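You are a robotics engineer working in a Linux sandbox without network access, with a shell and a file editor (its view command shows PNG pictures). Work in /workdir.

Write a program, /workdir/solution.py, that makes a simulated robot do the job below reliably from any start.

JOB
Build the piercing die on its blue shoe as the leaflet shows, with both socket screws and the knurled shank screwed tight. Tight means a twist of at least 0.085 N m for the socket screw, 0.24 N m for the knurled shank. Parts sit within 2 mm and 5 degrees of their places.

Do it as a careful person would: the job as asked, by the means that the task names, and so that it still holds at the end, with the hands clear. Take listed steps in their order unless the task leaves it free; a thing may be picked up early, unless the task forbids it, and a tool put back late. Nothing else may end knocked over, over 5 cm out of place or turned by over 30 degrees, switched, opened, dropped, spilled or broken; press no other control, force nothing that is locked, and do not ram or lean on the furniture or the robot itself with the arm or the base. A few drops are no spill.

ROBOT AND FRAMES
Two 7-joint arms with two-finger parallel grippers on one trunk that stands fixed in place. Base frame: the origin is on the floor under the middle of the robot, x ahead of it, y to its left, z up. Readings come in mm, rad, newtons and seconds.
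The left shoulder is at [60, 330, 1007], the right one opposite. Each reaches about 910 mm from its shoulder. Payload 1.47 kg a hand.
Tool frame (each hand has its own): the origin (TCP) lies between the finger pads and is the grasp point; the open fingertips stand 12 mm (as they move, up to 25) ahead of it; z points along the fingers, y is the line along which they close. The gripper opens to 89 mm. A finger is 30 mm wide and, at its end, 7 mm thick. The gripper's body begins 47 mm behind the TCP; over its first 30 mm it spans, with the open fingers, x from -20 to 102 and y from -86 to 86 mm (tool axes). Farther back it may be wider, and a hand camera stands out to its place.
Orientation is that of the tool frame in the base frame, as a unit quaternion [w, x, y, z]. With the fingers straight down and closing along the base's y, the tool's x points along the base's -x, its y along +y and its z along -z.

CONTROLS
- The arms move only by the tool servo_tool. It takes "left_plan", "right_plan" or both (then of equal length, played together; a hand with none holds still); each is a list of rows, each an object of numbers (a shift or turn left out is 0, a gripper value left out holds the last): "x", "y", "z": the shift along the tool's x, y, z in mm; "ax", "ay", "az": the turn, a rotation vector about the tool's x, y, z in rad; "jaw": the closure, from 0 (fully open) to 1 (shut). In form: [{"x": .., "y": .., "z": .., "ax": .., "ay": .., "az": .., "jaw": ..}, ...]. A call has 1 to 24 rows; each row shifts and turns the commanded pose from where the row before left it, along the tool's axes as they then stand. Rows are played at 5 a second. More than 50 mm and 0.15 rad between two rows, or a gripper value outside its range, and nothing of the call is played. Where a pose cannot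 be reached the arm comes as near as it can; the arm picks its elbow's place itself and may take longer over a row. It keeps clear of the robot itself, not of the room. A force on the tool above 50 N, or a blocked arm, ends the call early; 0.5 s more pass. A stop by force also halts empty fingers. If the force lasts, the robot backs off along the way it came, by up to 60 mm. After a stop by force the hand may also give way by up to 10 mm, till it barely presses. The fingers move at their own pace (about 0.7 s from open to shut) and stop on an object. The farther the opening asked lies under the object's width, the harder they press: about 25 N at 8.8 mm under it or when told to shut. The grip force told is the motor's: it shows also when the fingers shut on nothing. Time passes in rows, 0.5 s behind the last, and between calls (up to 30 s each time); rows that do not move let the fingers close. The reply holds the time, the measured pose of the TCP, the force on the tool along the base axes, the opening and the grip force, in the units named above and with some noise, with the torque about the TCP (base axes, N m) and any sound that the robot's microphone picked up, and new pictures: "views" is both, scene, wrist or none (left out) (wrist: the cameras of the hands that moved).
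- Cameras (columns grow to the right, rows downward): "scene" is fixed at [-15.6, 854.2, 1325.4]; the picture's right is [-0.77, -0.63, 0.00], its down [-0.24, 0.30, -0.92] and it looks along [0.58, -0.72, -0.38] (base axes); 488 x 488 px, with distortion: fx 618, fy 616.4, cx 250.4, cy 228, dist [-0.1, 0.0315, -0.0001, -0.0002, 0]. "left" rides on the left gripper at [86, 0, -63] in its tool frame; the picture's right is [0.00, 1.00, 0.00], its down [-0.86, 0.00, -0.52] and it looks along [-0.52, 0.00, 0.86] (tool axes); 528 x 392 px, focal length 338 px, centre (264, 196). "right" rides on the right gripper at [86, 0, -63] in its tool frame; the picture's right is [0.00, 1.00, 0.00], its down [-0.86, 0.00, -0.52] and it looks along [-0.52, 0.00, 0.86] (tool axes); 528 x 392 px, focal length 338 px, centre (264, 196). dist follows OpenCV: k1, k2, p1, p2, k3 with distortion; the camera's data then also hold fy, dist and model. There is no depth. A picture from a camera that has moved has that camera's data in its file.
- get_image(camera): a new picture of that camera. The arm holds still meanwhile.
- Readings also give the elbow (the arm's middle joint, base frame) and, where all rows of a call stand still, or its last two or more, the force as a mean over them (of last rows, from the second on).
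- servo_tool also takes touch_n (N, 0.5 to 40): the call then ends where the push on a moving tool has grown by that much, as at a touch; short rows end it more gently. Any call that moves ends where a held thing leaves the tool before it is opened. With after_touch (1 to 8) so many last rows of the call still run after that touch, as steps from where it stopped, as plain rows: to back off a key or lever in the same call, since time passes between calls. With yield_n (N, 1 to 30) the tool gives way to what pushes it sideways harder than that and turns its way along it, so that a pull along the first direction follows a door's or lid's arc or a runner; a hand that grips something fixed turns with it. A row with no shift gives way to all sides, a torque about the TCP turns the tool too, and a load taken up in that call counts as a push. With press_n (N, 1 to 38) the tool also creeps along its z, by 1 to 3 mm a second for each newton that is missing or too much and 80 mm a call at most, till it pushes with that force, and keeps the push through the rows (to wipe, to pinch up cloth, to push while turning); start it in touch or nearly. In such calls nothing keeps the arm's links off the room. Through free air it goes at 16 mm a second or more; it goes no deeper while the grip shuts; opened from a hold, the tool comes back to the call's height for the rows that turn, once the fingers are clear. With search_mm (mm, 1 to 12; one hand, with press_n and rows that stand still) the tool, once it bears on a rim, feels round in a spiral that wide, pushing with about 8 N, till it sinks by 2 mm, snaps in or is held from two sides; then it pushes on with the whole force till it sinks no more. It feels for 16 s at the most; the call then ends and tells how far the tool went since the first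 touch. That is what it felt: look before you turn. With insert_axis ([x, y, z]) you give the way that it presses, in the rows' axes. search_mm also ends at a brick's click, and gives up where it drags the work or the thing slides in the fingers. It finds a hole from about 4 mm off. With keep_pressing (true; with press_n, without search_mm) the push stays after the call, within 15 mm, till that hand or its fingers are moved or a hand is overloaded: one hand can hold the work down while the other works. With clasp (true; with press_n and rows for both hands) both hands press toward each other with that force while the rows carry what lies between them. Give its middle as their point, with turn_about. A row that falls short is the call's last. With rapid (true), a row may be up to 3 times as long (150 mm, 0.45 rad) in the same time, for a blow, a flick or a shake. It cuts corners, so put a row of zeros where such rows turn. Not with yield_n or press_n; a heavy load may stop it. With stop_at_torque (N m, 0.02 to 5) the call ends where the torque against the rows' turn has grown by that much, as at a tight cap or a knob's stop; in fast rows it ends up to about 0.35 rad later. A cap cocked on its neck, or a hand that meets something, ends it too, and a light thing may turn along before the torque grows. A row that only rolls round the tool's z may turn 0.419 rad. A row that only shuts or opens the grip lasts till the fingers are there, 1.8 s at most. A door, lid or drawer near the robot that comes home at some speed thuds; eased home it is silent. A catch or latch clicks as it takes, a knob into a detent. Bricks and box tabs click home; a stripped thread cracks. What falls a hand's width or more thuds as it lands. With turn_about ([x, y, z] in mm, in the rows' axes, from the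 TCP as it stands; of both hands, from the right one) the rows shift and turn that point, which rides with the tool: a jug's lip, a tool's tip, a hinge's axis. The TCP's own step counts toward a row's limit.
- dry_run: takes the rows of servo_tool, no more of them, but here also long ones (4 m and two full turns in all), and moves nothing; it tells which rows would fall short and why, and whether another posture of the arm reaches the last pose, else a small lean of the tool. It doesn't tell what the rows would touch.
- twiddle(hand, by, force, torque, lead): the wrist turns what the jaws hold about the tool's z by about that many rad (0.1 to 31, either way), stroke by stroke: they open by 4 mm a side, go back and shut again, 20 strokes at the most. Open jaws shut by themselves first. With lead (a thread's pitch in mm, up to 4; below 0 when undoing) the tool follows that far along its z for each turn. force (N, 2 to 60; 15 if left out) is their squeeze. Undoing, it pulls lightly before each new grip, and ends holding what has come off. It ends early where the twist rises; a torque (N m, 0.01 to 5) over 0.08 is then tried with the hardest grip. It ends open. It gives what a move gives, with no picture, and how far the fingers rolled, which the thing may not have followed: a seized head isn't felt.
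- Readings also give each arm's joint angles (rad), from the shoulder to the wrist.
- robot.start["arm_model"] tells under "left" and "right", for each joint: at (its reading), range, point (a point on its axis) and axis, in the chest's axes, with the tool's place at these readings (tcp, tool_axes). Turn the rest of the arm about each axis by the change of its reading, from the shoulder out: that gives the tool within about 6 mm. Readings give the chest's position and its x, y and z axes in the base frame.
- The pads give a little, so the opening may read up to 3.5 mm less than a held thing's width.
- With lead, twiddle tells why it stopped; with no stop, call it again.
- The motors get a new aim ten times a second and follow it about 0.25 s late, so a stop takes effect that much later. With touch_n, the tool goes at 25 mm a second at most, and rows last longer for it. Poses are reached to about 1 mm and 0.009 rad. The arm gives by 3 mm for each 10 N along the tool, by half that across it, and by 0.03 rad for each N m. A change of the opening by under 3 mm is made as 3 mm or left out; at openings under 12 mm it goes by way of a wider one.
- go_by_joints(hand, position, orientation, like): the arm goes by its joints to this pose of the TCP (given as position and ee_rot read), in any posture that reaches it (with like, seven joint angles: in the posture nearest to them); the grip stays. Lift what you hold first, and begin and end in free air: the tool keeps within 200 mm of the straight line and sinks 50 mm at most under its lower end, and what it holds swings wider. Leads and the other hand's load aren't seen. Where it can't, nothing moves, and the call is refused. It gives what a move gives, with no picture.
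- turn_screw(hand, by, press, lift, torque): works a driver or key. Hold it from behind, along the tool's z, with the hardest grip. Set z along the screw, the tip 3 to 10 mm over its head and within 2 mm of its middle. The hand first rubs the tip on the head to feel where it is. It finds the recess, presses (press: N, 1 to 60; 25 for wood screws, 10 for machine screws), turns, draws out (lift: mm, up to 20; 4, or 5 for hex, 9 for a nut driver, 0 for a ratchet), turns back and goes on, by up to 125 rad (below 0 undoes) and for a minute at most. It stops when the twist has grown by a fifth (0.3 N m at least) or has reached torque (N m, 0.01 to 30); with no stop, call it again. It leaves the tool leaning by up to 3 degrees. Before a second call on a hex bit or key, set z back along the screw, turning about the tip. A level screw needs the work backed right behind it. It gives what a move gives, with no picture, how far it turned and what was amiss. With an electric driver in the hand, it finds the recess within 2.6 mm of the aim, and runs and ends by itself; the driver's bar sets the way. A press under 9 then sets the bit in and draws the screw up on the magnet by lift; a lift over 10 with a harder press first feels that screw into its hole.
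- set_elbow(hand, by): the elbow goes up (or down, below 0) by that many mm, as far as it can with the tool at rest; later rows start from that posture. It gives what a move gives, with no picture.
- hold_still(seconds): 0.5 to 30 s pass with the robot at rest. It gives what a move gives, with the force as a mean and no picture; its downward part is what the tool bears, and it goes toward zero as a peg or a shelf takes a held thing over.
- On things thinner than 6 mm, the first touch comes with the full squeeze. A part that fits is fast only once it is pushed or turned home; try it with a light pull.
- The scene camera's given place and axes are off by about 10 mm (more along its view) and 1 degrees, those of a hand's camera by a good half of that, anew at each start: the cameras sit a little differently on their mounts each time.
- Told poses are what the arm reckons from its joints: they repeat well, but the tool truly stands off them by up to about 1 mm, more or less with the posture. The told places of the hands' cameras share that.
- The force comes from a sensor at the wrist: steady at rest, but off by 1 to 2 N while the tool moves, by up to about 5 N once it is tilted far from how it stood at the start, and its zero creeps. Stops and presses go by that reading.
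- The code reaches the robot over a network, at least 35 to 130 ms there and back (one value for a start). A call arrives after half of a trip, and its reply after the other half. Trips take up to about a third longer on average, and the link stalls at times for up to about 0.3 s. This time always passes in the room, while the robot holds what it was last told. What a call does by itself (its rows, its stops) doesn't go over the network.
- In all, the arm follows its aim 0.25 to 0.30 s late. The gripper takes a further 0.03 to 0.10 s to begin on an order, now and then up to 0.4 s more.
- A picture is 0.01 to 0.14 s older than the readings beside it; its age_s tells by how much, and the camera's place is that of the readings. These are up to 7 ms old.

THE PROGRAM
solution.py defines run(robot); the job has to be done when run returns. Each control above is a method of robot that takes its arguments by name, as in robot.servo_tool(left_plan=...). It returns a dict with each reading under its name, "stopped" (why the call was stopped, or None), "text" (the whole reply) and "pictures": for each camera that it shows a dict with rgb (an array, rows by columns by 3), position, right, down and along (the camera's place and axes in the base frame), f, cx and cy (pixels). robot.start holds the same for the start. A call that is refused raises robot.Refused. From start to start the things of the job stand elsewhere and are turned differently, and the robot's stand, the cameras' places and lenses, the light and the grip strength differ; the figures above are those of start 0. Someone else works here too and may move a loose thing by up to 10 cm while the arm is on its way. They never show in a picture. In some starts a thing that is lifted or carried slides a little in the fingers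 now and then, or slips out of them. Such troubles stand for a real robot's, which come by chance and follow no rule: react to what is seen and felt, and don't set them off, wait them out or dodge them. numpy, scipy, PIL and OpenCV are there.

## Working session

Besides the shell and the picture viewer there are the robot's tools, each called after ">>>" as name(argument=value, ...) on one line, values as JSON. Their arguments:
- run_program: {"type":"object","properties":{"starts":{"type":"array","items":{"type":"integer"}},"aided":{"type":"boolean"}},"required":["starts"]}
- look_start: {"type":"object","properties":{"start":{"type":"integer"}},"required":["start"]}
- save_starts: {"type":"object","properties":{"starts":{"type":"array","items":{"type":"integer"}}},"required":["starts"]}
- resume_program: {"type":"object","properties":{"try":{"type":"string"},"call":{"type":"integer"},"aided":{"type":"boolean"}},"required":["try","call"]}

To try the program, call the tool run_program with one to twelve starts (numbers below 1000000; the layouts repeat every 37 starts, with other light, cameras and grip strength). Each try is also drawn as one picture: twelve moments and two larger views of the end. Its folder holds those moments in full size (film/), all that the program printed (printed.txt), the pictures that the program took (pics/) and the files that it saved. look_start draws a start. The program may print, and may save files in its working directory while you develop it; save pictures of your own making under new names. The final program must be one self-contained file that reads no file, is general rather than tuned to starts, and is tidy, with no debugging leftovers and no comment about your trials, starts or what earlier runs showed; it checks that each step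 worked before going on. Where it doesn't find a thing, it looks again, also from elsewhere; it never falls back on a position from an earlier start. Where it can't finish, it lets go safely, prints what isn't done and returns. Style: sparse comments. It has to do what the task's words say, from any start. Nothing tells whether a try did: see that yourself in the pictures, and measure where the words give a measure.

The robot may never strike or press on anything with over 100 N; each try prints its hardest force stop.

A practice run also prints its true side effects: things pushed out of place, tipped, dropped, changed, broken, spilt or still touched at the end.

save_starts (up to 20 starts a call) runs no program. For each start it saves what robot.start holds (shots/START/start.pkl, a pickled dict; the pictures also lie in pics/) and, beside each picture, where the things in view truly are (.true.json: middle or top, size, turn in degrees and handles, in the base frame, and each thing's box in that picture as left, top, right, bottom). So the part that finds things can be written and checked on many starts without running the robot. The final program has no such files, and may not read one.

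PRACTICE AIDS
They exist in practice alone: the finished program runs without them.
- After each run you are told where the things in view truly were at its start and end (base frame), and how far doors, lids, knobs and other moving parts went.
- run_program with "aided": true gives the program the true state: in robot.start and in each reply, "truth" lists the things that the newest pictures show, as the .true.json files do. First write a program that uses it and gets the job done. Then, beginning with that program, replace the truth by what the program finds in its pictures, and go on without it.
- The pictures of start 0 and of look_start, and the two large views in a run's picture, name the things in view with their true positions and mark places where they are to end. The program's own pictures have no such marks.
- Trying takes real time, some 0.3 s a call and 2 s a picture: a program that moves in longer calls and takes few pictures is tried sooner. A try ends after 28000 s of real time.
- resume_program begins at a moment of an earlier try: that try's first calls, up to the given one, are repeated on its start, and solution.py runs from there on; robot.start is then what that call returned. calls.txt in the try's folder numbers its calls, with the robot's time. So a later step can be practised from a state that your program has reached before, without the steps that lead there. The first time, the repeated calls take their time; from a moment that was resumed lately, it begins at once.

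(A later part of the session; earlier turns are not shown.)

>>> run_program(starts=[200,201,202,203,204,205,206,207,208,209,210,211], aided=true)

```text
start 200: the program ran to its end; ended at 1109 s after 509 calls; force stops 0; side effects: none; picture: runs/029_start200/film.png
truly, at the start (base frame, mm): die block middle [573.0, 213.0, 747.0], turned -110.0 degrees; stripper bridge middle [545.0, -283.0, 746.0], turned -98.0 degrees; punch plate middle [839.0, 113.0, 758.0], turned -89.0 degrees; backing plate middle [870.0, -193.0, 757.0], turned -101.0 degrees; guide pillar middle [726.0, 253.0, 796.0], turned -99.0 degrees; die spring middle [534.0, 21.0, 765.0], turned -61.0 degrees; steel dowel middle [668.0, 267.0, 768.0], turned -99.0 degrees; die bush middle [630.0, -109.0, 747.0], turned -71.0 degrees; piercing punch middle [653.0, -248.0, 765.0], turned -81.0 degrees; guide pillar middle [714.0, 174.0, 796.0], turned -99.0 degrees; die spring middle [553.0, -96.0, 765.0], turned -73.0 degrees; steel dowel middle [661.0, 222.0, 768.0], turned -99.0 degrees; die bush middle [625.0, 27.0, 747.0], turned -88.0 degrees; piercing punch middle [660.0, -292.0, 765.0], turned -81.0 degrees; socket screw middle [668.0, -337.0, 765.0], turned -81.0 degrees; socket screw middle [727.0, -327.0, 765.0], turned -81.0 degrees
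truly, at the end (base frame, mm): die block middle [710.0, -50.0, 770.0], turned -90.0 degrees; stripper bridge middle [710.0, -50.0, 783.0], turned -90.0 degrees; punch plate middle [710.0, -50.0, 817.0], turned -90.0 degrees; backing plate middle [773.0, -400.0, 744.0], turned -111.0 degrees; guide pillar middle [710.0, 35.0, 796.0], turned -105.0 degrees; die spring middle [710.0, 35.0, 787.0], turned -61.0 degrees; die bush middle [630.0, -109.0, 747.0], turned -71.0 degrees; piercing punch middle [710.0, -31.0, 803.0], turned -14.0 degrees; guide pillar middle [710.0, -135.0, 796.0], turned -121.0 degrees; die spring middle [710.0, -134.0, 787.0], turned -68.0 degrees; die bush middle [625.0, 27.0, 747.0], turned -88.0 degrees; piercing punch middle [710.0, -69.0, 803.0], turned -146.0 degrees; socket screw middle [698.0, -96.0, 780.0], turned -116.0 degrees; knurled shank middle [653.0, 177.0, 780.0], turned -98.0 degrees; hex key middle [715.0, -252.0, 802.0], turned -74.0 degrees; pin block middle [689.0, 218.0, 751.0], turned -98.0 degrees
Trying again: the dowel was dropped.
Trying again: the dowel was dropped.
Trying again: the screw was dropped.
Trying again: the screw was dropped.
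Trying again: the screw was dropped.
Trying again: the screw was dropped.
Trying again: the punch was dropped.
Trying again: the punch was dropped.
Trying again: the punch was dropped.
Trying again: the punch was dropped.
Trying again: the punch was dropped.
Trying again: the punch was dropped.
Trying again: the punch was dropped.
Trying again: the punch was dropped.

start 201: the program ran to its end; ended at 1543 s after 683 calls; force stops 0; side effects: none; picture: runs/029_start201/film.png
truly, at the start (base frame, mm): die block middle [571.0, 143.0, 747.0], turned -70.0 degrees; stripper bridge middle [556.0, -299.0, 746.0], turned -87.0 degrees; punch plate middle [853.0, 74.0, 758.0], turned -82.0 degrees; backing plate middle [828.0, -206.0, 757.0], turned -81.0 degrees; guide pillar middle [747.0, 253.0, 796.0], turned -88.0 degrees; die spring middle [533.0, -50.0, 765.0], turned -113.0 degrees; steel dowel middle [687.0, 256.0, 768.0], turned -88.0 degrees; die bush middle [679.0, 105.0, 747.0], turned -76.0 degrees; piercing punch middle [655.0, -279.0, 765.0], turned -87.0 degrees; guide pillar middle [749.0, 173.0, 796.0], turned -88.0 degrees; die spring middle [522.0, -112.0, 765.0], turned -85.0 degrees; steel dowel middle [688.0, 211.0, 768.0], turned -88.0 degrees; die bush middle [565.0, -111.0, 747.0], turned -117.0 degrees; piercing punch middle [657.0, -324.0, 765.0], turned -87.0 degrees; socket screw middle [660.0, -368.0, 765.0], turned -87.0 degrees; socket screw middle [720.0, -365.0, 765.0], turned -87.0 degrees
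truly, at the end (base frame, mm): die block middle [710.0, -49.0, 770.0], turned -90.0 degrees; stripper bridge middle [711.0, -49.0, 783.0], turned -90.0 degrees; punch plate middle [712.0, -48.0, 817.0], turned -90.0 degrees; backing plate middle [754.0, -435.0, 744.0], turned -105.0 degrees; guide pillar middle [711.0, 36.0, 796.0], turned -87.0 degrees; die spring middle [711.0, -134.0, 787.0], turned -113.0 degrees; die bush middle [679.0, 105.0, 747.0], turned -76.0 degrees; piercing punch middle [711.0, -29.0, 803.0], turned -146.0 degrees; guide pillar middle [711.0, -134.0, 796.0], turned -101.0 degrees; die spring middle [711.0, 36.0, 787.0], turned -83.0 degrees; steel dowel middle [722.0, -95.0, 769.0], turned -43.0 degrees; die bush middle [565.0, -111.0, 747.0], turned -117.0 degrees; piercing punch middle [711.0, -68.0, 803.0], turned -56.0 degrees; socket screw middle [698.0, -96.0, 780.0], turned -163.0 degrees; knurled shank middle [688.0, 165.0, 780.0], turned -86.0 degrees; hex key middle [719.0, -290.0, 802.0], turned -92.0 degrees
Trying again: the dowel was dropped.
Trying again: the dowel was dropped.
Trying again: the screw was dropped.
Trying again: the screw was dropped.
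Trying again: the screw is not in its seat.
Trying again: the screw was dropped.
Trying again: the screw was dropped.
Trying again: the punch was dropped.
Trying again: the punch was dropped.
Trying again: the punch was dropped.
Trying again: the punch was dropped.
Trying again: the punch does not go home.
Trying again: the punch was dropped.
Trying again: the punch was dropped.
Trying again: the punch was dropped.
Trying again: the punch was dropped.

start 202: the program ran to its end; ended at 2015 s after 823 calls; force stops 0; side effects: none; picture: runs/029_start202/film.png
truly, at the start (base frame, mm): die block middle [575.0, 206.0, 747.0], turned -76.0 degrees; stripper bridge middle [562.0, -279.0, 746.0], turned -64.0 degrees; punch plate middle [872.0, 82.0, 758.0], turned -100.0 degrees; backing plate middle [853.0, -161.0, 757.0], turned -61.0 degrees; guide pillar middle [737.0, 226.0, 796.0], turned -101.0 degrees; die spring middle [555.0, -34.0, 765.0], turned -69.0 degrees; steel dowel middle [679.0, 242.0, 768.0], turned -101.0 degrees; die bush middle [610.0, 36.0, 747.0], turned -60.0 degrees; piercing punch middle [673.0, -231.0, 765.0], turned -98.0 degrees; guide pillar middle [722.0, 147.0, 796.0], turned -101.0 degrees; die spring middle [556.0, -139.0, 765.0], turned -122.0 degrees; steel dowel middle [671.0, 197.0, 768.0], turned -101.0 degrees; die bush middle [633.0, -138.0, 747.0], turned -78.0 degrees; piercing punch middle [667.0, -275.0, 765.0], turned -98.0 degrees; socket screw middle [661.0, -320.0, 765.0], turned -98.0 degrees; socket screw middle [720.0, -328.0, 765.0], turned -98.0 degrees
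truly, at the end (base frame, mm): die block middle [710.0, -49.0, 770.0], turned -90.0 degrees; stripper bridge middle [711.0, -50.0, 783.0], turned 90.0 degrees; punch plate middle [710.0, -50.0, 817.0], turned -90.0 degrees; backing plate middle [719.0, -521.0, 744.0], turned -104.0 degrees; guide pillar middle [710.0, 35.0, 796.0], turned -112.0 degrees; die spring middle [710.0, -135.0, 787.0], turned -69.0 degrees; die bush middle [610.0, 36.0, 747.0], turned -60.0 degrees; piercing punch middle [714.0, -190.0, 746.0], turned 154.0 degrees; guide pillar middle [710.0, -135.0, 796.0], turned -120.0 degrees; die spring middle [709.0, 36.0, 787.0], turned -122.0 degrees; steel dowel middle [722.0, -95.0, 769.0], turned -171.0 degrees; die bush middle [592.0, -181.0, 747.0], turned -94.0 degrees; piercing punch middle [660.0, -279.0, 765.0], turned -91.0 degrees; socket screw middle [722.0, -4.0, 780.0], turned -101.0 degrees; socket screw middle [698.0, -96.0, 780.0], turned -151.0 degrees; knurled shank middle [663.0, 155.0, 780.0], turned -102.0 degrees
Trying again: the dowel was dropped.
Trying again: the dowel was dropped.
Trying again: the screw was dropped.
Trying again: the screw was dropped.
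Trying again: the screw was dropped.
Trying again: the screw was dropped.
Trying again: the screw is not in its seat.
Trying again: the punch was dropped.
Trying again: the punch was dropped.
Trying again: the punch could not be taken.
Trying again: the punch could not be taken.
Trying again: the punch could not be taken.
Trying again: the punch could not be taken.
Trying again: the punch could not be taken.
Trying again: the punch could not be taken.
Trying again: the punch could not be taken.
Trying again: the punch could not be taken.

start 203: the program ran to its end; ended at 1622 s after 663 calls; force stops 0; side effects: none; picture: runs/029_start203/film.png
truly, at the start (base frame, mm): die block middle [575.0, 198.0, 747.0], turned -79.0 degrees; stripper bridge middle [598.0, -246.0, 746.0], turned -100.0 degrees; punch plate middle [868.0, 57.0, 758.0], turned -91.0 degrees; backing plate middle [855.0, -199.0, 757.0], turned -97.0 degrees; guide pillar middle [724.0, 192.0, 796.0], turned -91.0 degrees; die spring middle [554.0, 28.0, 765.0], turned -80.0 degrees; steel dowel middle [664.0, 197.0, 768.0], turned -91.0 degrees; die bush middle [612.0, 45.0, 747.0], turned -105.0 degrees; piercing punch middle [713.0, -239.0, 765.0], turned -97.0 degrees; guide pillar middle [723.0, 112.0, 796.0], turned -91.0 degrees; die spring middle [541.0, -50.0, 765.0], turned -69.0 degrees; steel dowel middle [664.0, 152.0, 768.0], turned -91.0 degrees; die bush middle [630.0, -114.0, 747.0], turned -77.0 degrees; piercing punch middle [707.0, -284.0, 765.0], turned -97.0 degrees; socket screw middle [702.0, -329.0, 765.0], turned -97.0 degrees; socket screw middle [761.0, -336.0, 765.0], turned -97.0 degrees
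truly, at the end (base frame, mm): die block middle [710.0, -50.0, 770.0], turned -90.0 degrees; stripper bridge middle [711.0, -49.0, 783.0], turned -90.0 degrees; punch plate middle [711.0, -49.0, 817.0], turned -90.0 degrees; backing plate middle [738.0, -520.0, 744.0], turned -113.0 degrees; guide pillar middle [710.0, 35.0, 796.0], turned -90.0 degrees; die spring middle [710.0, 35.0, 787.0], turned -80.0 degrees; die bush middle [612.0, 45.0, 747.0], turned -105.0 degrees; piercing punch middle [710.0, -30.0, 803.0], turned 101.0 degrees; guide pillar middle [710.0, -135.0, 796.0], turned -105.0 degrees; die spring middle [710.0, -134.0, 787.0], turned -69.0 degrees; steel dowel middle [722.0, -96.0, 769.0], turned -101.0 degrees; die bush middle [630.0, -114.0, 747.0], turned -77.0 degrees; piercing punch middle [711.0, -68.0, 803.0], turned -167.0 degrees; socket screw middle [722.0, -4.0, 780.0], turned -90.0 degrees; knurled shank middle [663.0, 107.0, 780.0], turned -90.0 degrees; pin block middle [693.0, 152.0, 751.0], turned -90.0 degrees
Trying again: the dowel was dropped.
Trying again: the dowel was dropped.
Trying again: the screw was dropped.
Trying again: the screw was dropped.
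Trying again: the screw was dropped.
Trying again: the screw was dropped.
Trying again: the screw could not be taken.
Trying again: the punch was dropped.
Trying again: the punch was dropped.
Trying again: the punch was dropped.
Trying again: the punch was dropped.
Trying again: the punch was dropped.
Trying again: the punch was dropped.
Trying again: the punch was dropped.
Trying again: the punch was dropped.

start 204: the program ran to its end; ended at 1228 s after 517 calls; force stops 0; side effects: none; picture: runs/029_start204/film.png
truly, at the start (base frame, mm): die block middle [567.0, 145.0, 747.0], turned -113.0 degrees; stripper bridge middle [573.0, -304.0, 746.0], turned -101.0 degrees; punch plate middle [855.0, 69.0, 758.0], turned -100.0 degrees; backing plate middle [840.0, -170.0, 757.0], turned -97.0 degrees; guide pillar middle [712.0, 261.0, 796.0], turned -83.0 degrees; die spring middle [550.0, -91.0, 765.0], turned -66.0 degrees; steel dowel middle [652.0, 259.0, 768.0], turned -83.0 degrees; die bush middle [617.0, 42.0, 747.0], turned -70.0 degrees; piercing punch middle [646.0, -248.0, 765.0], turned -87.0 degrees; guide pillar middle [721.0, 182.0, 796.0], turned -83.0 degrees; die spring middle [565.0, -156.0, 765.0], turned -101.0 degrees; steel dowel middle [657.0, 215.0, 768.0], turned -83.0 degrees; die bush middle [612.0, -173.0, 747.0], turned -81.0 degrees; piercing punch middle [649.0, -293.0, 765.0], turned -87.0 degrees; socket screw middle [651.0, -338.0, 765.0], turned -87.0 degrees; socket screw middle [711.0, -335.0, 765.0], turned -87.0 degrees
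truly, at the end (base frame, mm): die block middle [709.0, -50.0, 770.0], turned -90.0 degrees; stripper bridge middle [710.0, -50.0, 783.0], turned -90.0 degrees; punch plate middle [710.0, -49.0, 817.0], turned -90.0 degrees; backing plate middle [763.0, -420.0, 744.0], turned -109.0 degrees; guide pillar middle [710.0, 35.0, 796.0], turned -126.0 degrees; die spring middle [710.0, 35.0, 787.0], turned -66.0 degrees; die bush middle [617.0, 42.0, 747.0], turned -70.0 degrees; guide pillar middle [710.0, -135.0, 796.0], turned -121.0 degrees; die spring middle [709.0, -134.0, 787.0], turned -101.0 degrees; steel dowel middle [722.0, -96.0, 768.0], turned -56.0 degrees; die bush middle [612.0, -173.0, 747.0], turned -81.0 degrees; socket screw middle [722.0, -4.0, 780.0], turned 171.0 degrees; socket screw middle [688.0, -94.0, 792.0], turned -119.0 degrees; knurled shank middle [693.0, 256.0, 780.0], turned -90.0 degrees; hex key middle [706.0, -277.0, 802.0], turned -83.0 degrees; pin block middle [680.0, -311.0, 767.0], turned -83.0 degrees
Trying again: the dowel was dropped.
Trying again: the dowel was dropped.
Trying again: the screw was dropped.
Trying again: the screw was dropped.
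Trying again: the screw was dropped.
Trying again: the screw was dropped.
Trying again: the punch was dropped.
Trying again: the punch was dropped.
Trying again: the punch was dropped.
Trying again: the punch was dropped.
Trying again: the punch was dropped.
Trying again: the punch was dropped.
Trying again: the punch was dropped.
Trying again: the punch was dropped.

start 205: the program ran to its end; ended at 2433 s after 1013 calls; force stops 0; side effects: none; picture: runs/029_start205/film.png
truly, at the start (base frame, mm): die block middle [538.0, 78.0, 747.0], turned -89.0 degrees; stripper bridge middle [584.0, -258.0, 746.0], turned -111.0 degrees; punch plate middle [832.0, 48.0, 758.0], turned -96.0 degrees; backing plate middle [862.0, -207.0, 757.0], turned -101.0 degrees; guide pillar middle [758.0, 231.0, 796.0], turned -91.0 degrees; die spring middle [555.0, -21.0, 765.0], turned -108.0 degrees; steel dowel middle [698.0, 237.0, 768.0], turned -91.0 degrees; die bush middle [694.0, 94.0, 747.0], turned -60.0 degrees; piercing punch middle [675.0, -249.0, 765.0], turned -59.0 degrees; guide pillar middle [757.0, 151.0, 796.0], turned -91.0 degrees; die spring middle [582.0, -141.0, 765.0], turned -68.0 degrees; steel dowel middle [698.0, 192.0, 768.0], turned -91.0 degrees; die bush middle [636.0, -154.0, 747.0], turned -92.0 degrees; piercing punch middle [699.0, -288.0, 765.0], turned -59.0 degrees; socket screw middle [722.0, -326.0, 765.0], turned -59.0 degrees; socket screw middle [773.0, -295.0, 765.0], turned -59.0 degrees
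truly, at the end (base frame, mm): die block middle [710.0, -50.0, 770.0], turned -90.0 degrees; stripper bridge middle [711.0, -49.0, 783.0], turned -90.0 degrees; punch plate middle [711.0, -49.0, 817.0], turned -90.0 degrees; backing plate middle [757.0, -457.0, 744.0], turned -117.0 degrees; guide pillar middle [710.0, 36.0, 796.0], turned -79.0 degrees; die spring middle [711.0, -134.0, 787.0], turned -136.0 degrees; die bush middle [694.0, 94.0, 747.0], turned -60.0 degrees; piercing punch middle [711.0, -30.0, 803.0], turned 35.0 degrees; guide pillar middle [711.0, -134.0, 796.0], turned -101.0 degrees; die spring middle [711.0, 36.0, 787.0], turned -69.0 degrees; die bush middle [633.0, -152.0, 747.0], turned -93.0 degrees; piercing punch middle [711.0, -68.0, 803.0], turned 169.0 degrees; socket screw middle [687.0, -271.0, 766.0], turned 143.0 degrees; socket screw middle [774.0, -294.0, 765.0], turned -59.0 degrees; knurled shank middle [697.0, 147.0, 780.0], turned -91.0 degrees; hex key middle [734.0, -230.0, 802.0], turned -35.0 degrees
Trying again: the dowel was dropped.
Trying again: the dowel was dropped.
Trying again: the screw was dropped.
Trying again: the screw was dropped.
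Trying again: the screw could not be taken.
Trying again: the screw could not be taken.
Trying again: the screw could not be taken.
Trying again: the screw could not be taken.
Trying again: the punch was dropped.
Trying again: the punch was dropped.
Trying again: the punch was dropped.
Trying again: the punch was dropped.
Trying again: the punch does not go home.
Trying again: the punch was dropped.
Trying again: the punch was dropped.
Trying again: the punch was dropped.
Trying again: the punch was dropped.
Trying again: the punch does not go in.

start 206: the program ran to its end; ended at 1792 s after 749 calls; force stops 0; side effects: none; picture: runs/029_start206/film.png
truly, at the start (base frame, mm): die block middle [563.0, 147.0, 747.0], turned -64.0 degrees; stripper bridge middle [572.0, -307.0, 746.0], turned -65.0 degrees; punch plate middle [854.0, 70.0, 758.0], turned -63.0 degrees; backing plate middle [821.0, -174.0, 757.0], turned -89.0 degrees; guide pillar middle [716.0, 208.0, 796.0], turned -76.0 degrees; die spring middle [549.0, 25.0, 765.0], turned -111.0 degrees; steel dowel middle [656.0, 198.0, 768.0], turned -76.0 degrees; die bush middle [561.0, -42.0, 747.0], turned -74.0 degrees; piercing punch middle [668.0, -274.0, 765.0], turned -81.0 degrees; guide pillar middle [735.0, 130.0, 796.0], turned -76.0 degrees; die spring middle [627.0, -181.0, 765.0], turned -77.0 degrees; steel dowel middle [667.0, 154.0, 768.0], turned -76.0 degrees; die bush middle [633.0, -126.0, 747.0], turned -85.0 degrees; piercing punch middle [675.0, -318.0, 765.0], turned -81.0 degrees; socket screw middle [683.0, -363.0, 765.0], turned -81.0 degrees; socket screw middle [742.0, -353.0, 765.0], turned -81.0 degrees
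truly, at the end (base frame, mm): die block middle [710.0, -50.0, 770.0], turned -90.0 degrees; stripper bridge middle [710.0, -50.0, 783.0], turned 90.0 degrees; punch plate middle [710.0, -50.0, 817.0], turned -90.0 degrees; backing plate middle [728.0, -518.0, 744.0], turned -117.0 degrees; guide pillar middle [710.0, 35.0, 796.0], turned -74.0 degrees; die spring middle [711.0, -135.0, 787.0], turned -110.0 degrees; die bush middle [561.0, -42.0, 747.0], turned -74.0 degrees; piercing punch middle [710.0, -31.0, 803.0], turned -123.0 degrees; guide pillar middle [710.0, -135.0, 796.0], turned -89.0 degrees; die spring middle [710.0, 35.0, 787.0], turned -77.0 degrees; die bush middle [633.0, -126.0, 747.0], turned -85.0 degrees; socket screw middle [698.0, -96.0, 780.0], turned 118.0 degrees; socket screw middle [750.0, -395.0, 765.0], turned -88.0 degrees; knurled shank middle [678.0, 111.0, 780.0], turned -76.0 degrees; pin block middle [697.0, 162.0, 751.0], turned -76.0 degrees; hex key middle [748.0, -320.0, 802.0], turned -90.0 degrees
Trying again: the dowel was dropped.
Trying again: the dowel was dropped.
Trying again: the stripper slipped out of the fingers.
Trying again: the screw was dropped.
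Trying again: the screw was dropped.
Trying again: the screw slipped out of the fingers.
Trying again: the screw was dropped.
Trying again: the screw was dropped.
Trying again: the punch was dropped.
Trying again: the punch was dropped.
Trying again: the punch was dropped.
Trying again: the punch was dropped.
Trying again: the punch was dropped.
Trying again: the punch was dropped.
Trying again: the punch was dropped.
Trying again: the punch was dropped.

start 207: the program ran to its end; ended at 1088 s after 486 calls; force stops 0; side effects: none; picture: runs/029_start207/film.png
truly, at the start (base frame, mm): die block middle [590.0, 151.0, 747.0], turned -94.0 degrees; stripper bridge middle [586.0, -283.0, 746.0], turned -66.0 degrees; punch plate middle [839.0, 123.0, 758.0], turned -99.0 degrees; backing plate middle [850.0, -210.0, 757.0], turned -92.0 degrees; guide pillar middle [722.0, 215.0, 796.0], turned -93.0 degrees; die spring middle [622.0, 58.0, 765.0], turned -82.0 degrees; steel dowel middle [663.0, 224.0, 768.0], turned -93.0 degrees; die bush middle [543.0, -66.0, 747.0], turned -74.0 degrees; piercing punch middle [711.0, -265.0, 765.0], turned -93.0 degrees; guide pillar middle [718.0, 135.0, 796.0], turned -93.0 degrees; die spring middle [598.0, -121.0, 765.0], turned -102.0 degrees; steel dowel middle [660.0, 179.0, 768.0], turned -93.0 degrees; die bush middle [613.0, -171.0, 747.0], turned -94.0 degrees; piercing punch middle [709.0, -310.0, 765.0], turned -93.0 degrees; socket screw middle [706.0, -355.0, 765.0], turned -93.0 degrees; socket screw middle [766.0, -359.0, 765.0], turned -93.0 degrees
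truly, at the end (base frame, mm): die block middle [710.0, -50.0, 770.0], turned -90.0 degrees; stripper bridge middle [710.0, -49.0, 783.0], turned 90.0 degrees; punch plate middle [710.0, -50.0, 817.0], turned -90.0 degrees; backing plate middle [747.0, -526.0, 744.0], turned -123.0 degrees; guide pillar middle [710.0, 35.0, 796.0], turned -90.0 degrees; die spring middle [710.0, 36.0, 787.0], turned -80.0 degrees; die bush middle [543.0, -66.0, 747.0], turned -74.0 degrees; piercing punch middle [710.0, -30.0, 803.0], turned -99.0 degrees; guide pillar middle [710.0, -135.0, 796.0], turned -105.0 degrees; die spring middle [709.0, -134.0, 787.0], turned -102.0 degrees; die bush middle [613.0, -171.0, 747.0], turned -94.0 degrees; piercing punch middle [710.0, -69.0, 803.0], turned -123.0 degrees; knurled shank middle [657.0, 134.0, 780.0], turned -93.0 degrees; pin block middle [690.0, 177.0, 751.0], turned -93.0 degrees; hex key middle [770.0, -284.0, 802.0], turned -93.0 degrees; die shoe middle [710.0, -50.0, 751.0], turned -90.0 degrees
Trying again: the dowel was dropped.
Trying again: the dowel was dropped.
Trying again: the screw was dropped.
Trying again: the screw was dropped.
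Trying again: the screw was dropped.
Trying again: the screw was dropped.
Trying again: the punch was dropped.
Trying again: the punch was dropped.
Trying again: the punch was dropped.
Trying again: the punch was dropped.
Trying again: the punch was dropped.
Trying again: the punch was dropped.
Trying again: the punch was dropped.
Trying again: the punch was dropped.

start 208: the program ran to its end; ended at 1952 s after 767 calls; force stops 0; side effects: none; picture: runs/029_start208/film.png
truly, at the start (base frame, mm): die block middle [567.0, 173.0, 747.0], turned -95.0 degrees; stripper bridge middle [570.0, -307.0, 746.0], turned -113.0 degrees; punch plate middle [840.0, 116.0, 758.0], turned -103.0 degrees; backing plate middle [865.0, -179.0, 757.0], turned -93.0 degrees; guide pillar middle [741.0, 217.0, 796.0], turned -107.0 degrees; die spring middle [605.0, 61.0, 765.0], turned -95.0 degrees; steel dowel middle [685.0, 239.0, 768.0], turned -107.0 degrees; die bush middle [598.0, -3.0, 747.0], turned -83.0 degrees; piercing punch middle [689.0, -226.0, 765.0], turned -110.0 degrees; guide pillar middle [717.0, 140.0, 796.0], turned -107.0 degrees; die spring middle [585.0, -200.0, 765.0], turned -55.0 degrees; steel dowel middle [672.0, 196.0, 768.0], turned -107.0 degrees; die bush middle [544.0, -56.0, 747.0], turned -85.0 degrees; piercing punch middle [674.0, -268.0, 765.0], turned -110.0 degrees; socket screw middle [659.0, -311.0, 765.0], turned -110.0 degrees; socket screw middle [715.0, -331.0, 765.0], turned -110.0 degrees
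truly, at the end (base frame, mm): die block middle [710.0, -50.0, 770.0], turned -90.0 degrees; stripper bridge middle [710.0, -50.0, 783.0], turned -90.0 degrees; punch plate middle [709.0, -51.0, 817.0], turned -90.0 degrees; backing plate middle [778.0, -394.0, 744.0], turned -114.0 degrees; guide pillar middle [709.0, 35.0, 796.0], turned -104.0 degrees; die spring middle [710.0, -135.0, 787.0], turned -94.0 degrees; die bush middle [598.0, -3.0, 747.0], turned -83.0 degrees; piercing punch middle [742.0, -189.0, 746.0], turned -52.0 degrees; guide pillar middle [710.0, -135.0, 796.0], turned -121.0 degrees; die spring middle [709.0, 35.0, 787.0], turned -54.0 degrees; steel dowel middle [722.0, -96.0, 768.0], turned -33.0 degrees; die bush middle [544.0, -56.0, 747.0], turned -85.0 degrees; piercing punch middle [666.0, -276.0, 765.0], turned -103.0 degrees; socket screw middle [722.0, -4.0, 780.0], turned -113.0 degrees; socket screw middle [698.0, -96.0, 780.0], turned 41.0 degrees; knurled shank middle [658.0, 154.0, 780.0], turned -107.0 degrees
Trying again: the dowel was dropped.
Trying again: the dowel was dropped.
Trying again: the screw was dropped.
Trying again: the screw was dropped.
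Trying again: the screw was dropped.
Trying again: the screw was dropped.
Trying again: the punch was dropped.
Trying again: the punch was dropped.
Trying again: the punch could not be taken.
Trying again: the punch could not be taken.
Trying again: the punch could not be taken.
Trying again: the punch could not be taken.
Trying again: the punch could not be taken.
Trying again: the punch could not be taken.
Trying again: the punch could not be taken.
Trying again: the punch could not be taken.

start 209: the program ran to its end; ended at 1021 s after 445 calls; force stops 0; side effects: none; picture: runs/029_start209/film.png
truly, at the start (base frame, mm): die block middle [539.0, 173.0, 747.0], turned -86.0 degrees; stripper bridge middle [570.0, -247.0, 746.0], turned -86.0 degrees; punch plate middle [870.0, 53.0, 758.0], turned -99.0 degrees; backing plate middle [859.0, -181.0, 757.0], turned -106.0 degrees; guide pillar middle [713.0, 204.0, 796.0], turned -91.0 degrees; die spring middle [581.0, 72.0, 765.0], turned -83.0 degrees; steel dowel middle [653.0, 210.0, 768.0], turned -91.0 degrees; die bush middle [614.0, 20.0, 747.0], turned -117.0 degrees; piercing punch middle [655.0, -230.0, 765.0], turned -75.0 degrees; guide pillar middle [712.0, 124.0, 796.0], turned -91.0 degrees; die spring middle [548.0, -136.0, 765.0], turned -58.0 degrees; steel dowel middle [652.0, 165.0, 768.0], turned -91.0 degrees; die bush middle [586.0, -62.0, 747.0], turned -114.0 degrees; piercing punch middle [666.0, -273.0, 765.0], turned -75.0 degrees; socket screw middle [678.0, -317.0, 765.0], turned -75.0 degrees; socket screw middle [736.0, -301.0, 765.0], turned -75.0 degrees
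truly, at the end (base frame, mm): die block middle [710.0, -50.0, 770.0], turned -90.0 degrees; stripper bridge middle [710.0, -50.0, 783.0], turned -90.0 degrees; punch plate middle [710.0, -50.0, 817.0], turned -90.0 degrees; backing plate middle [780.0, -375.0, 744.0], turned -114.0 degrees; guide pillar middle [710.0, 35.0, 796.0], turned -90.0 degrees; die spring middle [711.0, 35.0, 787.0], turned -83.0 degrees; die bush middle [614.0, 20.0, 747.0], turned -117.0 degrees; piercing punch middle [711.0, -31.0, 803.0], turned 101.0 degrees; guide pillar middle [710.0, -135.0, 796.0], turned -105.0 degrees; die spring middle [711.0, -135.0, 787.0], turned -59.0 degrees; die bush middle [586.0, -62.0, 747.0], turned -114.0 degrees; piercing punch middle [710.0, -69.0, 803.0], turned 73.0 degrees; socket screw middle [698.0, -96.0, 780.0], turned 62.0 degrees; knurled shank middle [651.0, 120.0, 780.0], turned -91.0 degrees; hex key middle [714.0, -208.0, 802.0], turned -83.0 degrees; pin block middle [682.0, 164.0, 751.0], turned -91.0 degrees
Trying again: the dowel was dropped.
Trying again: the dowel was dropped.
Trying again: the screw was dropped.
Trying again: the screw was dropped.
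Trying again: the screw was dropped.
Trying again: the screw was dropped.
Trying again: the punch was dropped.
Trying again: the punch was dropped.
Trying again: the punch was dropped.
Trying again: the punch was dropped.
Trying again: the punch was dropped.
Trying again: the punch was dropped.
Trying again: the punch was dropped.
Trying again: the punch was dropped.

start 210: the program ran to its end; ended at 1504 s after 680 calls; force stops 0; side effects: none; picture: runs/029_start210/film.png
truly, at the start (base frame, mm): die block middle [549.0, 177.0, 747.0], turned -89.0 degrees; stripper bridge middle [602.0, -261.0, 746.0], turned -95.0 degrees; punch plate middle [830.0, 100.0, 758.0], turned -93.0 degrees; backing plate middle [872.0, -133.0, 757.0], turned -91.0 degrees; guide pillar middle [733.0, 222.0, 796.0], turned -85.0 degrees; die spring middle [596.0, 33.0, 765.0], turned -63.0 degrees; steel dowel middle [672.0, 221.0, 768.0], turned -85.0 degrees; die bush middle [619.0, -23.0, 747.0], turned -104.0 degrees; piercing punch middle [690.0, -240.0, 765.0], turned -65.0 degrees; guide pillar middle [740.0, 142.0, 796.0], turned -85.0 degrees; die spring middle [569.0, -138.0, 765.0], turned -66.0 degrees; steel dowel middle [676.0, 176.0, 768.0], turned -85.0 degrees; die bush middle [563.0, -33.0, 747.0], turned -78.0 degrees; piercing punch middle [709.0, -281.0, 765.0], turned -65.0 degrees; socket screw middle [728.0, -322.0, 765.0], turned -65.0 degrees; socket screw middle [783.0, -297.0, 765.0], turned -65.0 degrees
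truly, at the end (base frame, mm): die block middle [710.0, -50.0, 770.0], turned -90.0 degrees; stripper bridge middle [710.0, -50.0, 783.0], turned -91.0 degrees; punch plate middle [710.0, -49.0, 817.0], turned -90.0 degrees; backing plate middle [748.0, -496.0, 744.0], turned -118.0 degrees; guide pillar middle [710.0, 35.0, 796.0], turned -93.0 degrees; die spring middle [710.0, -135.0, 787.0], turned -63.0 degrees; die bush middle [619.0, -23.0, 747.0], turned -104.0 degrees; piercing punch middle [710.0, -31.0, 803.0], turned 100.0 degrees; guide pillar middle [710.0, -135.0, 796.0], turned -107.0 degrees; die spring middle [709.0, 35.0, 787.0], turned -66.0 degrees; die bush middle [563.0, -33.0, 747.0], turned -78.0 degrees; piercing punch middle [710.0, -68.0, 803.0], turned -101.0 degrees; knurled shank middle [682.0, 134.0, 780.0], turned -88.0 degrees; hex key middle [751.0, -229.0, 802.0], turned -65.0 degrees; pin block middle [710.0, 181.0, 751.0], turned -88.0 degrees; die shoe middle [710.0, -50.0, 751.0], turned -90.0 degrees
Trying again: the dowel was dropped.
Trying again: the dowel was dropped.
Trying again: the screw was dropped.
Trying again: the screw was dropped.
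Trying again: the screw was dropped.
Trying again: the screw was dropped.
Trying again: the punch was dropped.
Trying again: the punch was dropped.
Trying again: the punch was dropped.
Trying again: the punch was dropped.
Trying again: the punch was dropped.
Trying again: the punch was dropped.
Trying again: the punch was dropped.
Trying again: the punch was dropped.
Trying again: the punch does not go in.

start 211: the program ran to its end; ended at 1092 s after 482 calls; force stops 0; side effects: none; picture: runs/029_start211/film.png
truly, at the start (base frame, mm): die block middle [545.0, 149.0, 747.0], turned -78.0 degrees; stripper bridge middle [588.0, -288.0, 746.0], turned -76.0 degrees; punch plate middle [853.0, 89.0, 758.0], turned -89.0 degrees; backing plate middle [829.0, -147.0, 757.0], turned -79.0 degrees; guide pillar middle [754.0, 199.0, 796.0], turned -116.0 degrees; die spring middle [539.0, -77.0, 765.0], turned -69.0 degrees; steel dowel middle [702.0, 229.0, 768.0], turned -116.0 degrees; die bush middle [596.0, 6.0, 747.0], turned -54.0 degrees; piercing punch middle [683.0, -223.0, 765.0], turned -89.0 degrees; guide pillar middle [719.0, 127.0, 796.0], turned -116.0 degrees; die spring middle [557.0, -176.0, 765.0], turned -104.0 degrees; steel dowel middle [682.0, 189.0, 768.0], turned -116.0 degrees; die bush middle [612.0, -136.0, 747.0], turned -88.0 degrees; piercing punch middle [684.0, -268.0, 765.0], turned -89.0 degrees; socket screw middle [684.0, -313.0, 765.0], turned -89.0 degrees; socket screw middle [744.0, -313.0, 765.0], turned -89.0 degrees
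truly, at the end (base frame, mm): die block middle [710.0, -49.0, 770.0], turned -90.0 degrees; stripper bridge middle [710.0, -50.0, 783.0], turned 90.0 degrees; punch plate middle [710.0, -50.0, 817.0], turned -90.0 degrees; backing plate middle [739.0, -510.0, 744.0], turned -108.0 degrees; guide pillar middle [710.0, 36.0, 796.0], turned -121.0 degrees; die spring middle [710.0, -134.0, 787.0], turned -69.0 degrees; die bush middle [596.0, 6.0, 747.0], turned -54.0 degrees; piercing punch middle [710.0, -31.0, 803.0], turned 168.0 degrees; guide pillar middle [710.0, -135.0, 796.0], turned -135.0 degrees; die spring middle [710.0, 36.0, 787.0], turned -105.0 degrees; steel dowel middle [722.0, -95.0, 768.0], turned 73.0 degrees; die bush middle [612.0, -136.0, 747.0], turned -88.0 degrees; piercing punch middle [710.0, -69.0, 803.0], turned -146.0 degrees; socket screw middle [722.0, -4.0, 780.0], turned -70.0 degrees; socket screw middle [698.0, -96.0, 780.0], turned -162.0 degrees; knurled shank middle [662.0, 148.0, 780.0], turned -116.0 degrees
Trying again: the dowel was dropped.
Trying again: the dowel was dropped.
Trying again: the screw was dropped.
Trying again: the screw was dropped.
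Trying again: the screw was dropped.
Trying again: the screw was dropped.
Trying again: the punch was dropped.
Trying again: the punch was dropped.
Trying again: the punch was dropped.
Trying again: the punch was dropped.
Trying again: the punch was dropped.
Trying again: the punch was dropped.
Trying again: the punch was dropped.
Trying again: the punch was dropped.
```

```bash
cd /workdir/runs; for r in 029_start2*; do echo "== $r: drops $(grep -c 'DROP' $r/log.txt) slides $(grep -c ' slid ' $r/log.txt) vain $(grep -c 'vain' $r/log.txt) skip $(grep -c SKIP $r/log.txt)"; grep -E "SKIP" $r/log.txt; done; cat ../dev/brief.py
```

```text
== 029_start200: drops 14 slides 4 vain 0 skip 0
== 029_start201: drops 14 slides 1 vain 0 skip 0
== 029_start202: drops 8 slides 6 vain 1 skip 2
 575  1384 TROUBLE SKIP punch the punch could not be taken 
 819  2006 TROUBLE SKIP punch the punch could not be taken 
== 029_start203: drops 14 slides 21 vain 0 skip 1
 347   930 TROUBLE SKIP screw the screw could not be taken 
== 029_start204: drops 14 slides 5 vain 0 skip 0
== 029_start205: drops 12 slides 3 vain 2 skip 2
 236   633 TROUBLE SKIP screw the screw could not be taken 
 394  1092 TROUBLE SKIP screw the screw could not be taken 
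== 029_start206: drops 14 slides 17 vain 0 skip 1
 311   822 TROUBLE SKIP screw the screw could not be taken 
== 029_start207: drops 14 slides 1 vain 0 skip 0
== 029_start208: drops 8 slides 7 vain 0 skip 2
 521  1284 TROUBLE SKIP punch the punch could not be taken 
 761  1944 TROUBLE SKIP punch the punch could not be taken 
== 029_start209: drops 14 slides 2 vain 0 skip 0
== 029_start210: drops 14 slides 4 vain 1 skip 0
== 029_start211: drops 14 slides 1 vain 0 skip 0
import sys,re
# one line per step: only what departs from a plain first-shot success
for run in sys.argv[1:]:
    print('==',run); out=[]
    for l in open(f'/workdir/runs/{run}/log.txt'):
        m=re.match(r'\s*(\d+)\s+(\d+) (.*)',l)
        if not m: out.append(l.rstrip()[:150]); continue
        t=re.sub(r'T\[.*|#\d+','',m[3]).strip(); n=[float(x) for x in re.findall(r'-?\d+\.?\d*',t)]; w=t.split()[0] if t else ''
        if w=='plan': k=' '.join(t.split()[1:3]); out.append(f'\n{m[1]} {k}'+(' LOW '+t if len(n)>1 and min(n[-2:])<3 or 'none' in t else ''))
        elif w=='dab' and 'False' in t: out.append('d')
        elif w=='search': out.append('S[%.1f %.1f %.1f]'%tuple(n[:3]))
        elif w=='inhand' and (abs(n[2])>2 or abs(n[3])>2 or n[4]<0.5): out.append('H[%.1f %.1f° %.2f]'%tuple(n[2:5]))
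        elif w=='die' and (max(map(abs,n[:3]))>1.5 or n[4]<0.5): out.append('D[%.1f %.1f %.1f %.2f]'%(*n[:3],n[4]))
        elif w=='pressed' and n[2]>1.2: out.append('P%.1f'%n[2])
        elif w=='wiggled': out.append('W%.1f'%n[2])
        elif w=='pinched': out.append('p')
        elif w=="socket": out.append("s%.2f"%n[3]+(" z%.1f"%n[2] if abs(n[2])>2 else ""))
        elif w=='strokes': out.append('\n  '+t)
        elif w=='stroke': out.append('%d%s'%(n[4],'T' if 'True' in t else '') if 'True' in t else '.')
        elif w in('TROUBLE','slide','vain','found','rest','refused','tow','end') or w=='pulled' and 'False' in t: out.append('|'+re.sub(r' +',' ',t)[:90]+'|')
        elif w=='*' and re.search('limit|blocked|left the tool|reach|thud|sound',t): out.append('<'+re.sub(r'.*stopped in','',t)[:70]+'>')
    print(' '.join(out))
```

```bash
cd /workdir; cat dev/src/60_tow.py dev/src/70_job.py; sed -n 258,268p dev/src/50_job.py
```

```text
# ---------------------------------------------------------------- the long plates

LONG_PLATES = ("punch plate", "backing plate")
HOLE, PLATE_END, BAR = 85.0, 105.0, 63.0


def hook_pose(point, heading):
    """The pose at which the shut fingertips' corner hangs in the pillar hole that opens at the point."""
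    R = pointing(heading, 45)
    return point - UP * 6.4 - R @ [-15, 0, fingertip(0)], R


def underside(bar, u):
    """The height of a plate's underside at u along it, while the rest's outer bar is at `bar` along it."""
    return REST_HEIGHT * (PLATE_END - u) / (PLATE_END - bar) if bar > -PLATE_END else 0.0


class Towing(Hands):
    """The long plates lie beyond the reach of a grasp, so they are first drawn to the free bench beside the racks
    with a fingertip in a pillar hole. `end` is 1 for the outer hole and -1 for the inner one, which pushes."""

    def nearest_rest(self, p):
        return min((part for part in self.loose if part.kind == "rest"), key=lambda rest: distance(rest.p, p),
                   default=None)

    def rest_under(self, plate):
        rest = self.nearest_rest(plate.p)
        raised = plate.middle[2] - plate.shape.height / 2 > self.z + 2.5
        return rest if rest and raised and (abs((rest.p - plate.p) @ plate.R)[:2] < [175, 45]).all() else None

    def bar(self, plate):
        """Where along the plate the outer bar of its rest is."""
        rest = self.rest_under(plate)
        return BAR + (rest.p - plate.p)[:2] @ unit(plate.R[:2, 0]) if rest else -2 * PLATE_END

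    def trails(self, plate, end):
        """Yields paths of the hole, each with the plate's directions along it for two ways of trailing."""
        side = np.sign(plate.R[1, 0])
        s = np.arange(0, 430 if end > 0 else 150, 10.0)
        shapes = (product((-45, -28, -14, 0, 10, 20, 32), (50, 110, 170, 230), (0, 30, 60)) if end > 0
                  else product((-8, 0, 8), [999], [0]))
        for veer, run, bend in shapes:
            angles = np.radians(plate.yaw + side * ((bend + veer) * np.clip((s - run) / 90, 0, 1) - veer))
            steps = 10 * np.stack([np.cos(angles), np.sin(angles), 0 * s], 1)
            path = plate.at(HOLE * end, 0, 0) * [1, 1, 0] + np.cumsum(steps, 0) - steps[0]
            along = [np.tile(unit(plate.R[:, 0] * [1, 1, 0]), (2, 1))]
            for step in steps[1:]:
                along.append(unit(along[-1] * [[130], [190]] + end * step))
            yield path, np.array(along)

    def best_drag(self, arm, plate, source, end):
        """The margin, the poses of the hook and the plate's last pose for the best way to drag it."""
        rest = self.rest_under(plate)
        relief, points = Relief(self.things(source, rest), self.z), self.cloud(source)
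        outline = rectangle(210, 46, 0, 3, 8)[:, :3]
        first_bar, back, options = self.bar(plate), max(BACK + 10, plate.cloud()[:, 0].max() + 12), []
        for path, along in self.trails(plate, end):
            middles = path[:, None] - end * HOLE * along
            rim = (middles[:, :, None] + along[:, :, None] * outline[:, :1]
                   + np.cross(UP, along)[:, :, None] * outline[:, 1:2])
            room = np.min([relief.room(rim), back - rim[..., 0], 610 - abs(rim[..., 1] - self.shoe.p[1])], (0, 2, 3))
            # Where the plate starts in a tight spot, it only must not get into a tighter one.
            tight = np.logical_and.accumulate((room < 6) & (room > room[0] - 3))
            room = np.minimum.accumulate(np.maximum(room, np.maximum(10 - 5 * np.arange(len(path)), 4 * tight)))
            bars = first_bar - np.cumsum([0, *(np.diff(middles[:, 0], axis=0) * along[1:, 0]).sum(1)])
            for n in range(3, len(path), 3 if end > 0 else 2):
                may_stop = bars[n] < -135 if end > 0 else bars[n] > -88 and abs(bars[n]) > 12
                if room[n] > 1 and not tight[n] and may_stop:
                    last = plate.moved(middles[n].mean(0) + UP * self.z, spin(bearing(along[n].sum(0))))
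                    if end < 0:
                        last.p[2] += underside(min(bars[n], 0), 0)
                        last.R = last.R @ rot([0, (bars[n] < 0) * REST_HEIGHT / (PLATE_END - bars[n]), 0])
                    margin = min(room[n], 10)
                    if end > 0:
                        margin = min(margin, self.ease(last, points, [arm]))
                    bonus = min(room[n], 25) / 8 - n / 12 - 1.5 * np.linalg.norm(unit(path[1] - path[0]) - along[0, 0])
                    options.append((margin, bonus, path[:n + 1], bars[:n + 1], last))
        best = (-np.inf, -np.inf, None, None)
        for margin, bonus, path, bars, last in sorted(options, key=lambda option: -option[0] - option[1])[:24]:
            if margin + bonus <= best[0] + best[1] or best[0] > 9:
                break
            # The hook tips the plate off the bar before it would tip by itself.
            tipped = np.clip(((38 if end > 0 else -10) - bars) / 25, 0, 1)
            heights = [REST_HEIGHT + share * (underside(min(bar, 13), HOLE * end) - REST_HEIGHT)
                       for bar, share in zip(bars, tipped)]
            holes = path + UP * (self.z + plate.shape.height + np.array(heights))[:, None]
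            holes[0] = plate.at(HOLE * end, 0, plate.shape.height)
            ways = [[hook_pose(hole, arm.radial(holes[0]) + aside) for hole in holes] for aside in range(-60, 61, 12)]
            hand, poses = max(((min(self.merit(arm, *pose, 0, points) for pose in way[::3] + way[-1:]), way)
                               for way in ways), key=lambda option: option[0])
            margin = min(margin, hand)
            if end < 0 and margin > 0 and margin + bonus > best[0] + best[1]:
                margin = min(margin, self.best_drag(arm, last, source, 1)[0])
            if margin + bonus > best[0] + best[1]:
                best = (margin, bonus, poses, last)
        return best[0], best[2], best[3]

    def pull(self, arm, poses, on_rest, zero):
        """Draws the hooked plate along. A hard push at first tips it over the bar, so that the rest stays behind."""
        poses = [(np.array([*p[:2], arm.p[2]]), R) for p, R in poses]
        for force, step, part in ((20 if on_rest else 5, 4, poses[1:8]), (5, 10.5, poses[8:])):
            for first in range(0, len(part), 16):
                stretch = [(np.array([*p[:2], arm.p[2]]), R) for p, R in part[first:first + 16]]
                done = arm.press(force + zero, *[{}] * (3 * (step == 4)), *stretch, step=step)
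                log("pulled", done, arm.pose()[0] - stretch[-1][0], arm.read("ft_force"))
                if not done:
                    return

    def tow(self, plate):
        """Drags a plate once toward where it can be grasped. Returns where to look for it, or None if it can't."""
        arm, rest = self.nearer_arm(plate.p), self.rest_under(plate)
        outward = plate if plate.R[1, 0] * arm.sign > 0 else plate.moved(R=plate.R @ spin(180))
        end, (margin, poses, last) = 1, self.best_drag(arm, outward, plate, 1)
        if margin < 7:
            other = (outward, -1) if rest else (outward.moved(R=outward.R @ spin(180)), 1)
            drag = self.best_drag(arm, other[0], plate, other[1])
            if drag[0] > margin + 1:
                (outward, end), (margin, poses, last) = other, drag
        if margin < 0:
            return None
        log("tow", plate.kind, end, round(margin, 1), len(poses), round(heading_of(poses[0][1])), last.p, round(last.yaw))
        p, R = poses[0]
        self.travel(arm, p + UP * 55, R, OPEN, look=True)
        view, seen = arm.view(), outward
        for reaches in ((9, 6, 4), (3, 2, 1.5, 1.5)):
            seen = fit(seen, [view], FLAT, reaches, self.things(plate))
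        shift = seen.at(HOLE * end, 0, 0) - outward.at(HOLE * end, 0, 0)
        log("hole", shift, round(seen.score, 2), view, seen)
        if seen.score < 0.5:
            return plate.middle
        arm.go(0, {}, {}, (p + shift + UP * 13, R), step=20, settle=2)
        zero = arm.read("ft_force")[2]
        arm.follow((p + shift - UP * 5, R), step=3, touch_n=4, free=False)
        log("hooked", arm.pose()[0] - p - shift, arm.read("ft_force"), zero)
        near = plate.middle
        if arm.pose()[0][2] < p[2] + 3.5:
            shift = arm.pose()[0] - p
            poses = [(q + shift, R) for q, _ in poses]
            if end > 0:
                self.pull(arm, poses, bool(rest), zero)
            else:
                arm.follow(*poses[1:], touch_n=20, free=False)
            near = last.middle + level(arm.p - poses[-1][0])
        arm.rise(35, step=8)
        return near

    def bring_within_reach(self, kind):
        plate, stuck = self.locate(kind), False
        for _ in range(7):
            if self.ease(plate, self.cloud(plate)) > 1.5:
                return plate
            before, rest = plate, self.rest_under(plate)
            self.astray += [home for home in self.homes if rest and self.nearest_rest(home.p) is rest]
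            near = None if stuck and not rest else self.tow(plate)
            plate = self.find_anew(plate, self.slide(plate) if near is None else near)
            stuck = not stuck and distance(plate.p, before.p) < 5
            if rest and plate.p[2] > self.z + 2.5:
                # The rest still bears the plate, so it cannot be far from the plate's middle.
                leeway = 60 if plate.lean < 2 else 165
                along = (rest.p - plate.p) @ plate.R[:, 0]
                rest.p = rest.p + level(plate.R[:, 0]) * (np.clip(along, -leeway, leeway) - along)
        raise Trouble(f"the {kind} cannot be brought within reach")

    def put_back(self, home):
        """Looks whether a rest came along with its plate, and if so carries it back."""
        for _ in range(3):
            rest = self.nearest_rest(home.p)
            try:
                rest = self.find_anew(rest)
            except Trouble:
                self.loose.append(rest)
                raise
            log("rest", rest.p - home.p, round(wrap(rest.yaw - home.yaw, 180)))
            if distance(rest.p, home.p) < 40 and abs(wrap(rest.yaw - home.yaw, 180)) < 22:
                return
            places = [Place(home.moved(home.p + [dx, dy, 0], home.R @ spin(turn)), (0, 180), self.z, 0, 4)
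                      for dx, dy, turn in product((0, -20), (0, -15, 15), (0, -10, 10))]
            plan = self.plan(rest, places[:1]) or self.plan(rest, places)
            if not plan:
                rest.p += level(self.slide(rest, [level(place.part.p - rest.p) for place in places]) - rest.middle)
            elif self.take(plan[0], rest, *plan[1:3], sure=True):
                self.set_down(plan[0], plan[3])
                self.loose.append(plan[0].dropped)
                plan[0].dropped = None
        raise Trouble("a plate's rest is out of place")

    def tidy_rests(self):
        for home in dict.fromkeys(self.astray):
            rest = self.nearest_rest(home.p)
            if all(self.rest_under(part) is not rest for part in self.loose if part.kind in LONG_PLATES):
                try:
                    self.put_back(home)
                    self.astray = [other for other in self.astray if other is not home]
                except Trouble as trouble:
                    log("TROUBLE", trouble)


# ---------------------------------------------------------------- the job

# The leaflet's steps: kind, and each seat as a place on the shoe and a height over its underside.
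STEPS = [
    ("dowel", [(-46, -12, 6), (46, 12, 6)]),
    ("die block", [(0, 0, 22)]),
    ("bush", [(-19, 0, 22), (19, 0, 22)]),
    ("stripper", [(0, 0, 37)]),
    ("screw", [(-46, 12, 17), (46, -12, 17)]),
    ("pillar", [(-85, 0, 6), (85, 0, 6)]),
    ("spring", [(-85, 0, 22), (85, 0, 22)]),
    ("punch plate", [(0, 0, 72)]),
    ("punch", [(-19, 0, 44), (19, 0, 44)]),
    ("backing plate", [(0, 0, 82)]),
    ("shank", [(0, 0, 75)]),
]
# How proud a threaded part stands at first and how many turns it takes; the fingers' depth and tilts;
# the torque to aim for, the least that will do and the most to apply, in N m.
Thread = namedtuple("Thread", "proud turns depth tilts torque least most")
THREADS = {"screw": Thread(4.5, 4.1, 4.9, (10, 14), 0.125, 0.095, 0.19),
           "shank": Thread(7.5, 4.1, 22, (3, 7, 12), 0.32, 0.26, 0.37)}


class Job(Towing):
    def fetch(self, place):
        """Gets a part for the place into a hand; one that lies awkwardly is first moved elsewhere.

        Returns that arm, or None if the part has fallen into its place.
        """
        kind, misses = place.part.kind, 0
        for _ in range(10):
            part = self.locate(kind)
            if distance(part.p, place.part.p) < 3 and part.lean < 3:
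                self.forget(part)
                return None
            if kind in LONG_PLATES:
                part = self.bring_within_reach(kind)
            plan = misses < 3 and (self.plan(part, [place]) or self.plan(part, list(self.free_places(part))))
            if not plan:
                self.find_anew(part, self.slide(part))
                misses = 0
                continue
            arm, grasp, turned, goal = plan
            if not self.take(arm, part, grasp, turned, sure=misses > 0):
                misses = misses + 1 if distance(self.find_anew(part).middle, part.middle) < 4 else 0
            elif goal is place:
                return arm
            else:
                self.set_down(arm, goal)
        raise Trouble(f"the {kind} could not be taken")

    def install(self, seat):
        self.aim, self.vain, self.phantoms = seat, [], []
        proud = THREADS[seat.kind].proud if seat.kind in THREADS else 0.0
        place = self.seat(seat)
        for arm in self.arms:
            self.unload(arm)
        arm = self.fetch(place)
        may_stick = not proud and seat.kind != "spring"
        if arm:
            left = self.insert(arm, place, proud)
            if left > 2.5 and may_stick:
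                self.drive_home(arm, seat, left)
            self.check_seated(arm, seat, proud)
        elif may_stick:
            arm = self.reach_over(seat)
            arm.dropped = seat.moved()
            self.drive_home(arm, seat, 10)
        self.left.dropped = self.right.dropped = None
        self.built.append(seat)

    def persist(self, action, *arguments, attempts=5):
        for left in reversed(range(attempts)):
            try:
                return action(*arguments)
            except Trouble as trouble:
                log("TROUBLE", trouble)
                if not left:
                    raise
                print(f"Trying again: {trouble}.")

    def build(self):
        if not dev_load(self):
            self.persist(self.survey, attempts=2)
            if dev(self): return
            # The backing plate's way out is barred once the die stands tall.
            self.persist(self.bring_within_reach, "backing plate", attempts=2)
            self.tidy_rests()
        for kind, seats in STEPS:
            if sum(p.kind == kind for p in self.built) == len(seats): continue
            for local in seats[sum(p.kind == kind for p in self.built):]:
                dev_save(self)
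                self.persist(self.install, Part(kind, self.shoe.at(*local), self.shoe.R))
            # Drawing one screw down eases the other, so each is gone over again.
            for part in self.built[-len(seats):] * len(seats) if kind in THREADS else ():
                self.persist(self.tighten, part, THREADS[kind], attempts=3)
            if kind in LONG_PLATES:
                self.tidy_rests()
            self.steps_done += 1

    def draw_back(self, arm):
        self.move(arm, [450, 190 * arm.sign, 1000], pointing(-25 * arm.sign, 35))

    def withdraw(self):
        for action, arm in product((self.unload, self.park, self.draw_back), self.arms):
            try:
                action(arm)
            except (Trouble, self.robot.Refused) as trouble:
                print(f"The {arm.side} hand is not clear: {trouble}.")


def run(robot):
    job = Job(robot)
    try:
        job.build()
    except (Trouble, robot.Refused) as trouble:
        print(f"Stopped: {trouble}. Not done:", ", ".join(kind for kind, _ in STEPS[job.steps_done:]) + ".")
    job.withdraw()
    if job.astray:
        print("Not done: a plate's rest may be out of its place.")
        """The first of the shifts for which a hand has room, with the arm, its first pose and its opening; or None."""
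        points, sink = self.cloud(part), UP * (part.middle - part.settled(self.z).middle)
        starts = [(cost, self.merit(arm, *pose, opening, points), arm, pose, opening)
                  for arm in self.arms for cost, pose, opening in footholds(part)]
        starts = [start[2:] for start in sorted(starts, key=lambda start: start[0] - start[1]) if start[1] > 0]
        for shift in shifts:
            rolls = part.lying and abs(unit(shift) @ unit(level(part.axis))) < 0.95
            for arm, (p, R), opening in [start for start in starts if start[-1] or not rolls][:60]:
                if all(self.merit(arm, p + k * shift - sink * (k == 1), R, opening, points) > 0
                       for k in (0.2, 0.4, 0.6, 0.8, 1)):
                    return shift, arm, p, R, opening
```

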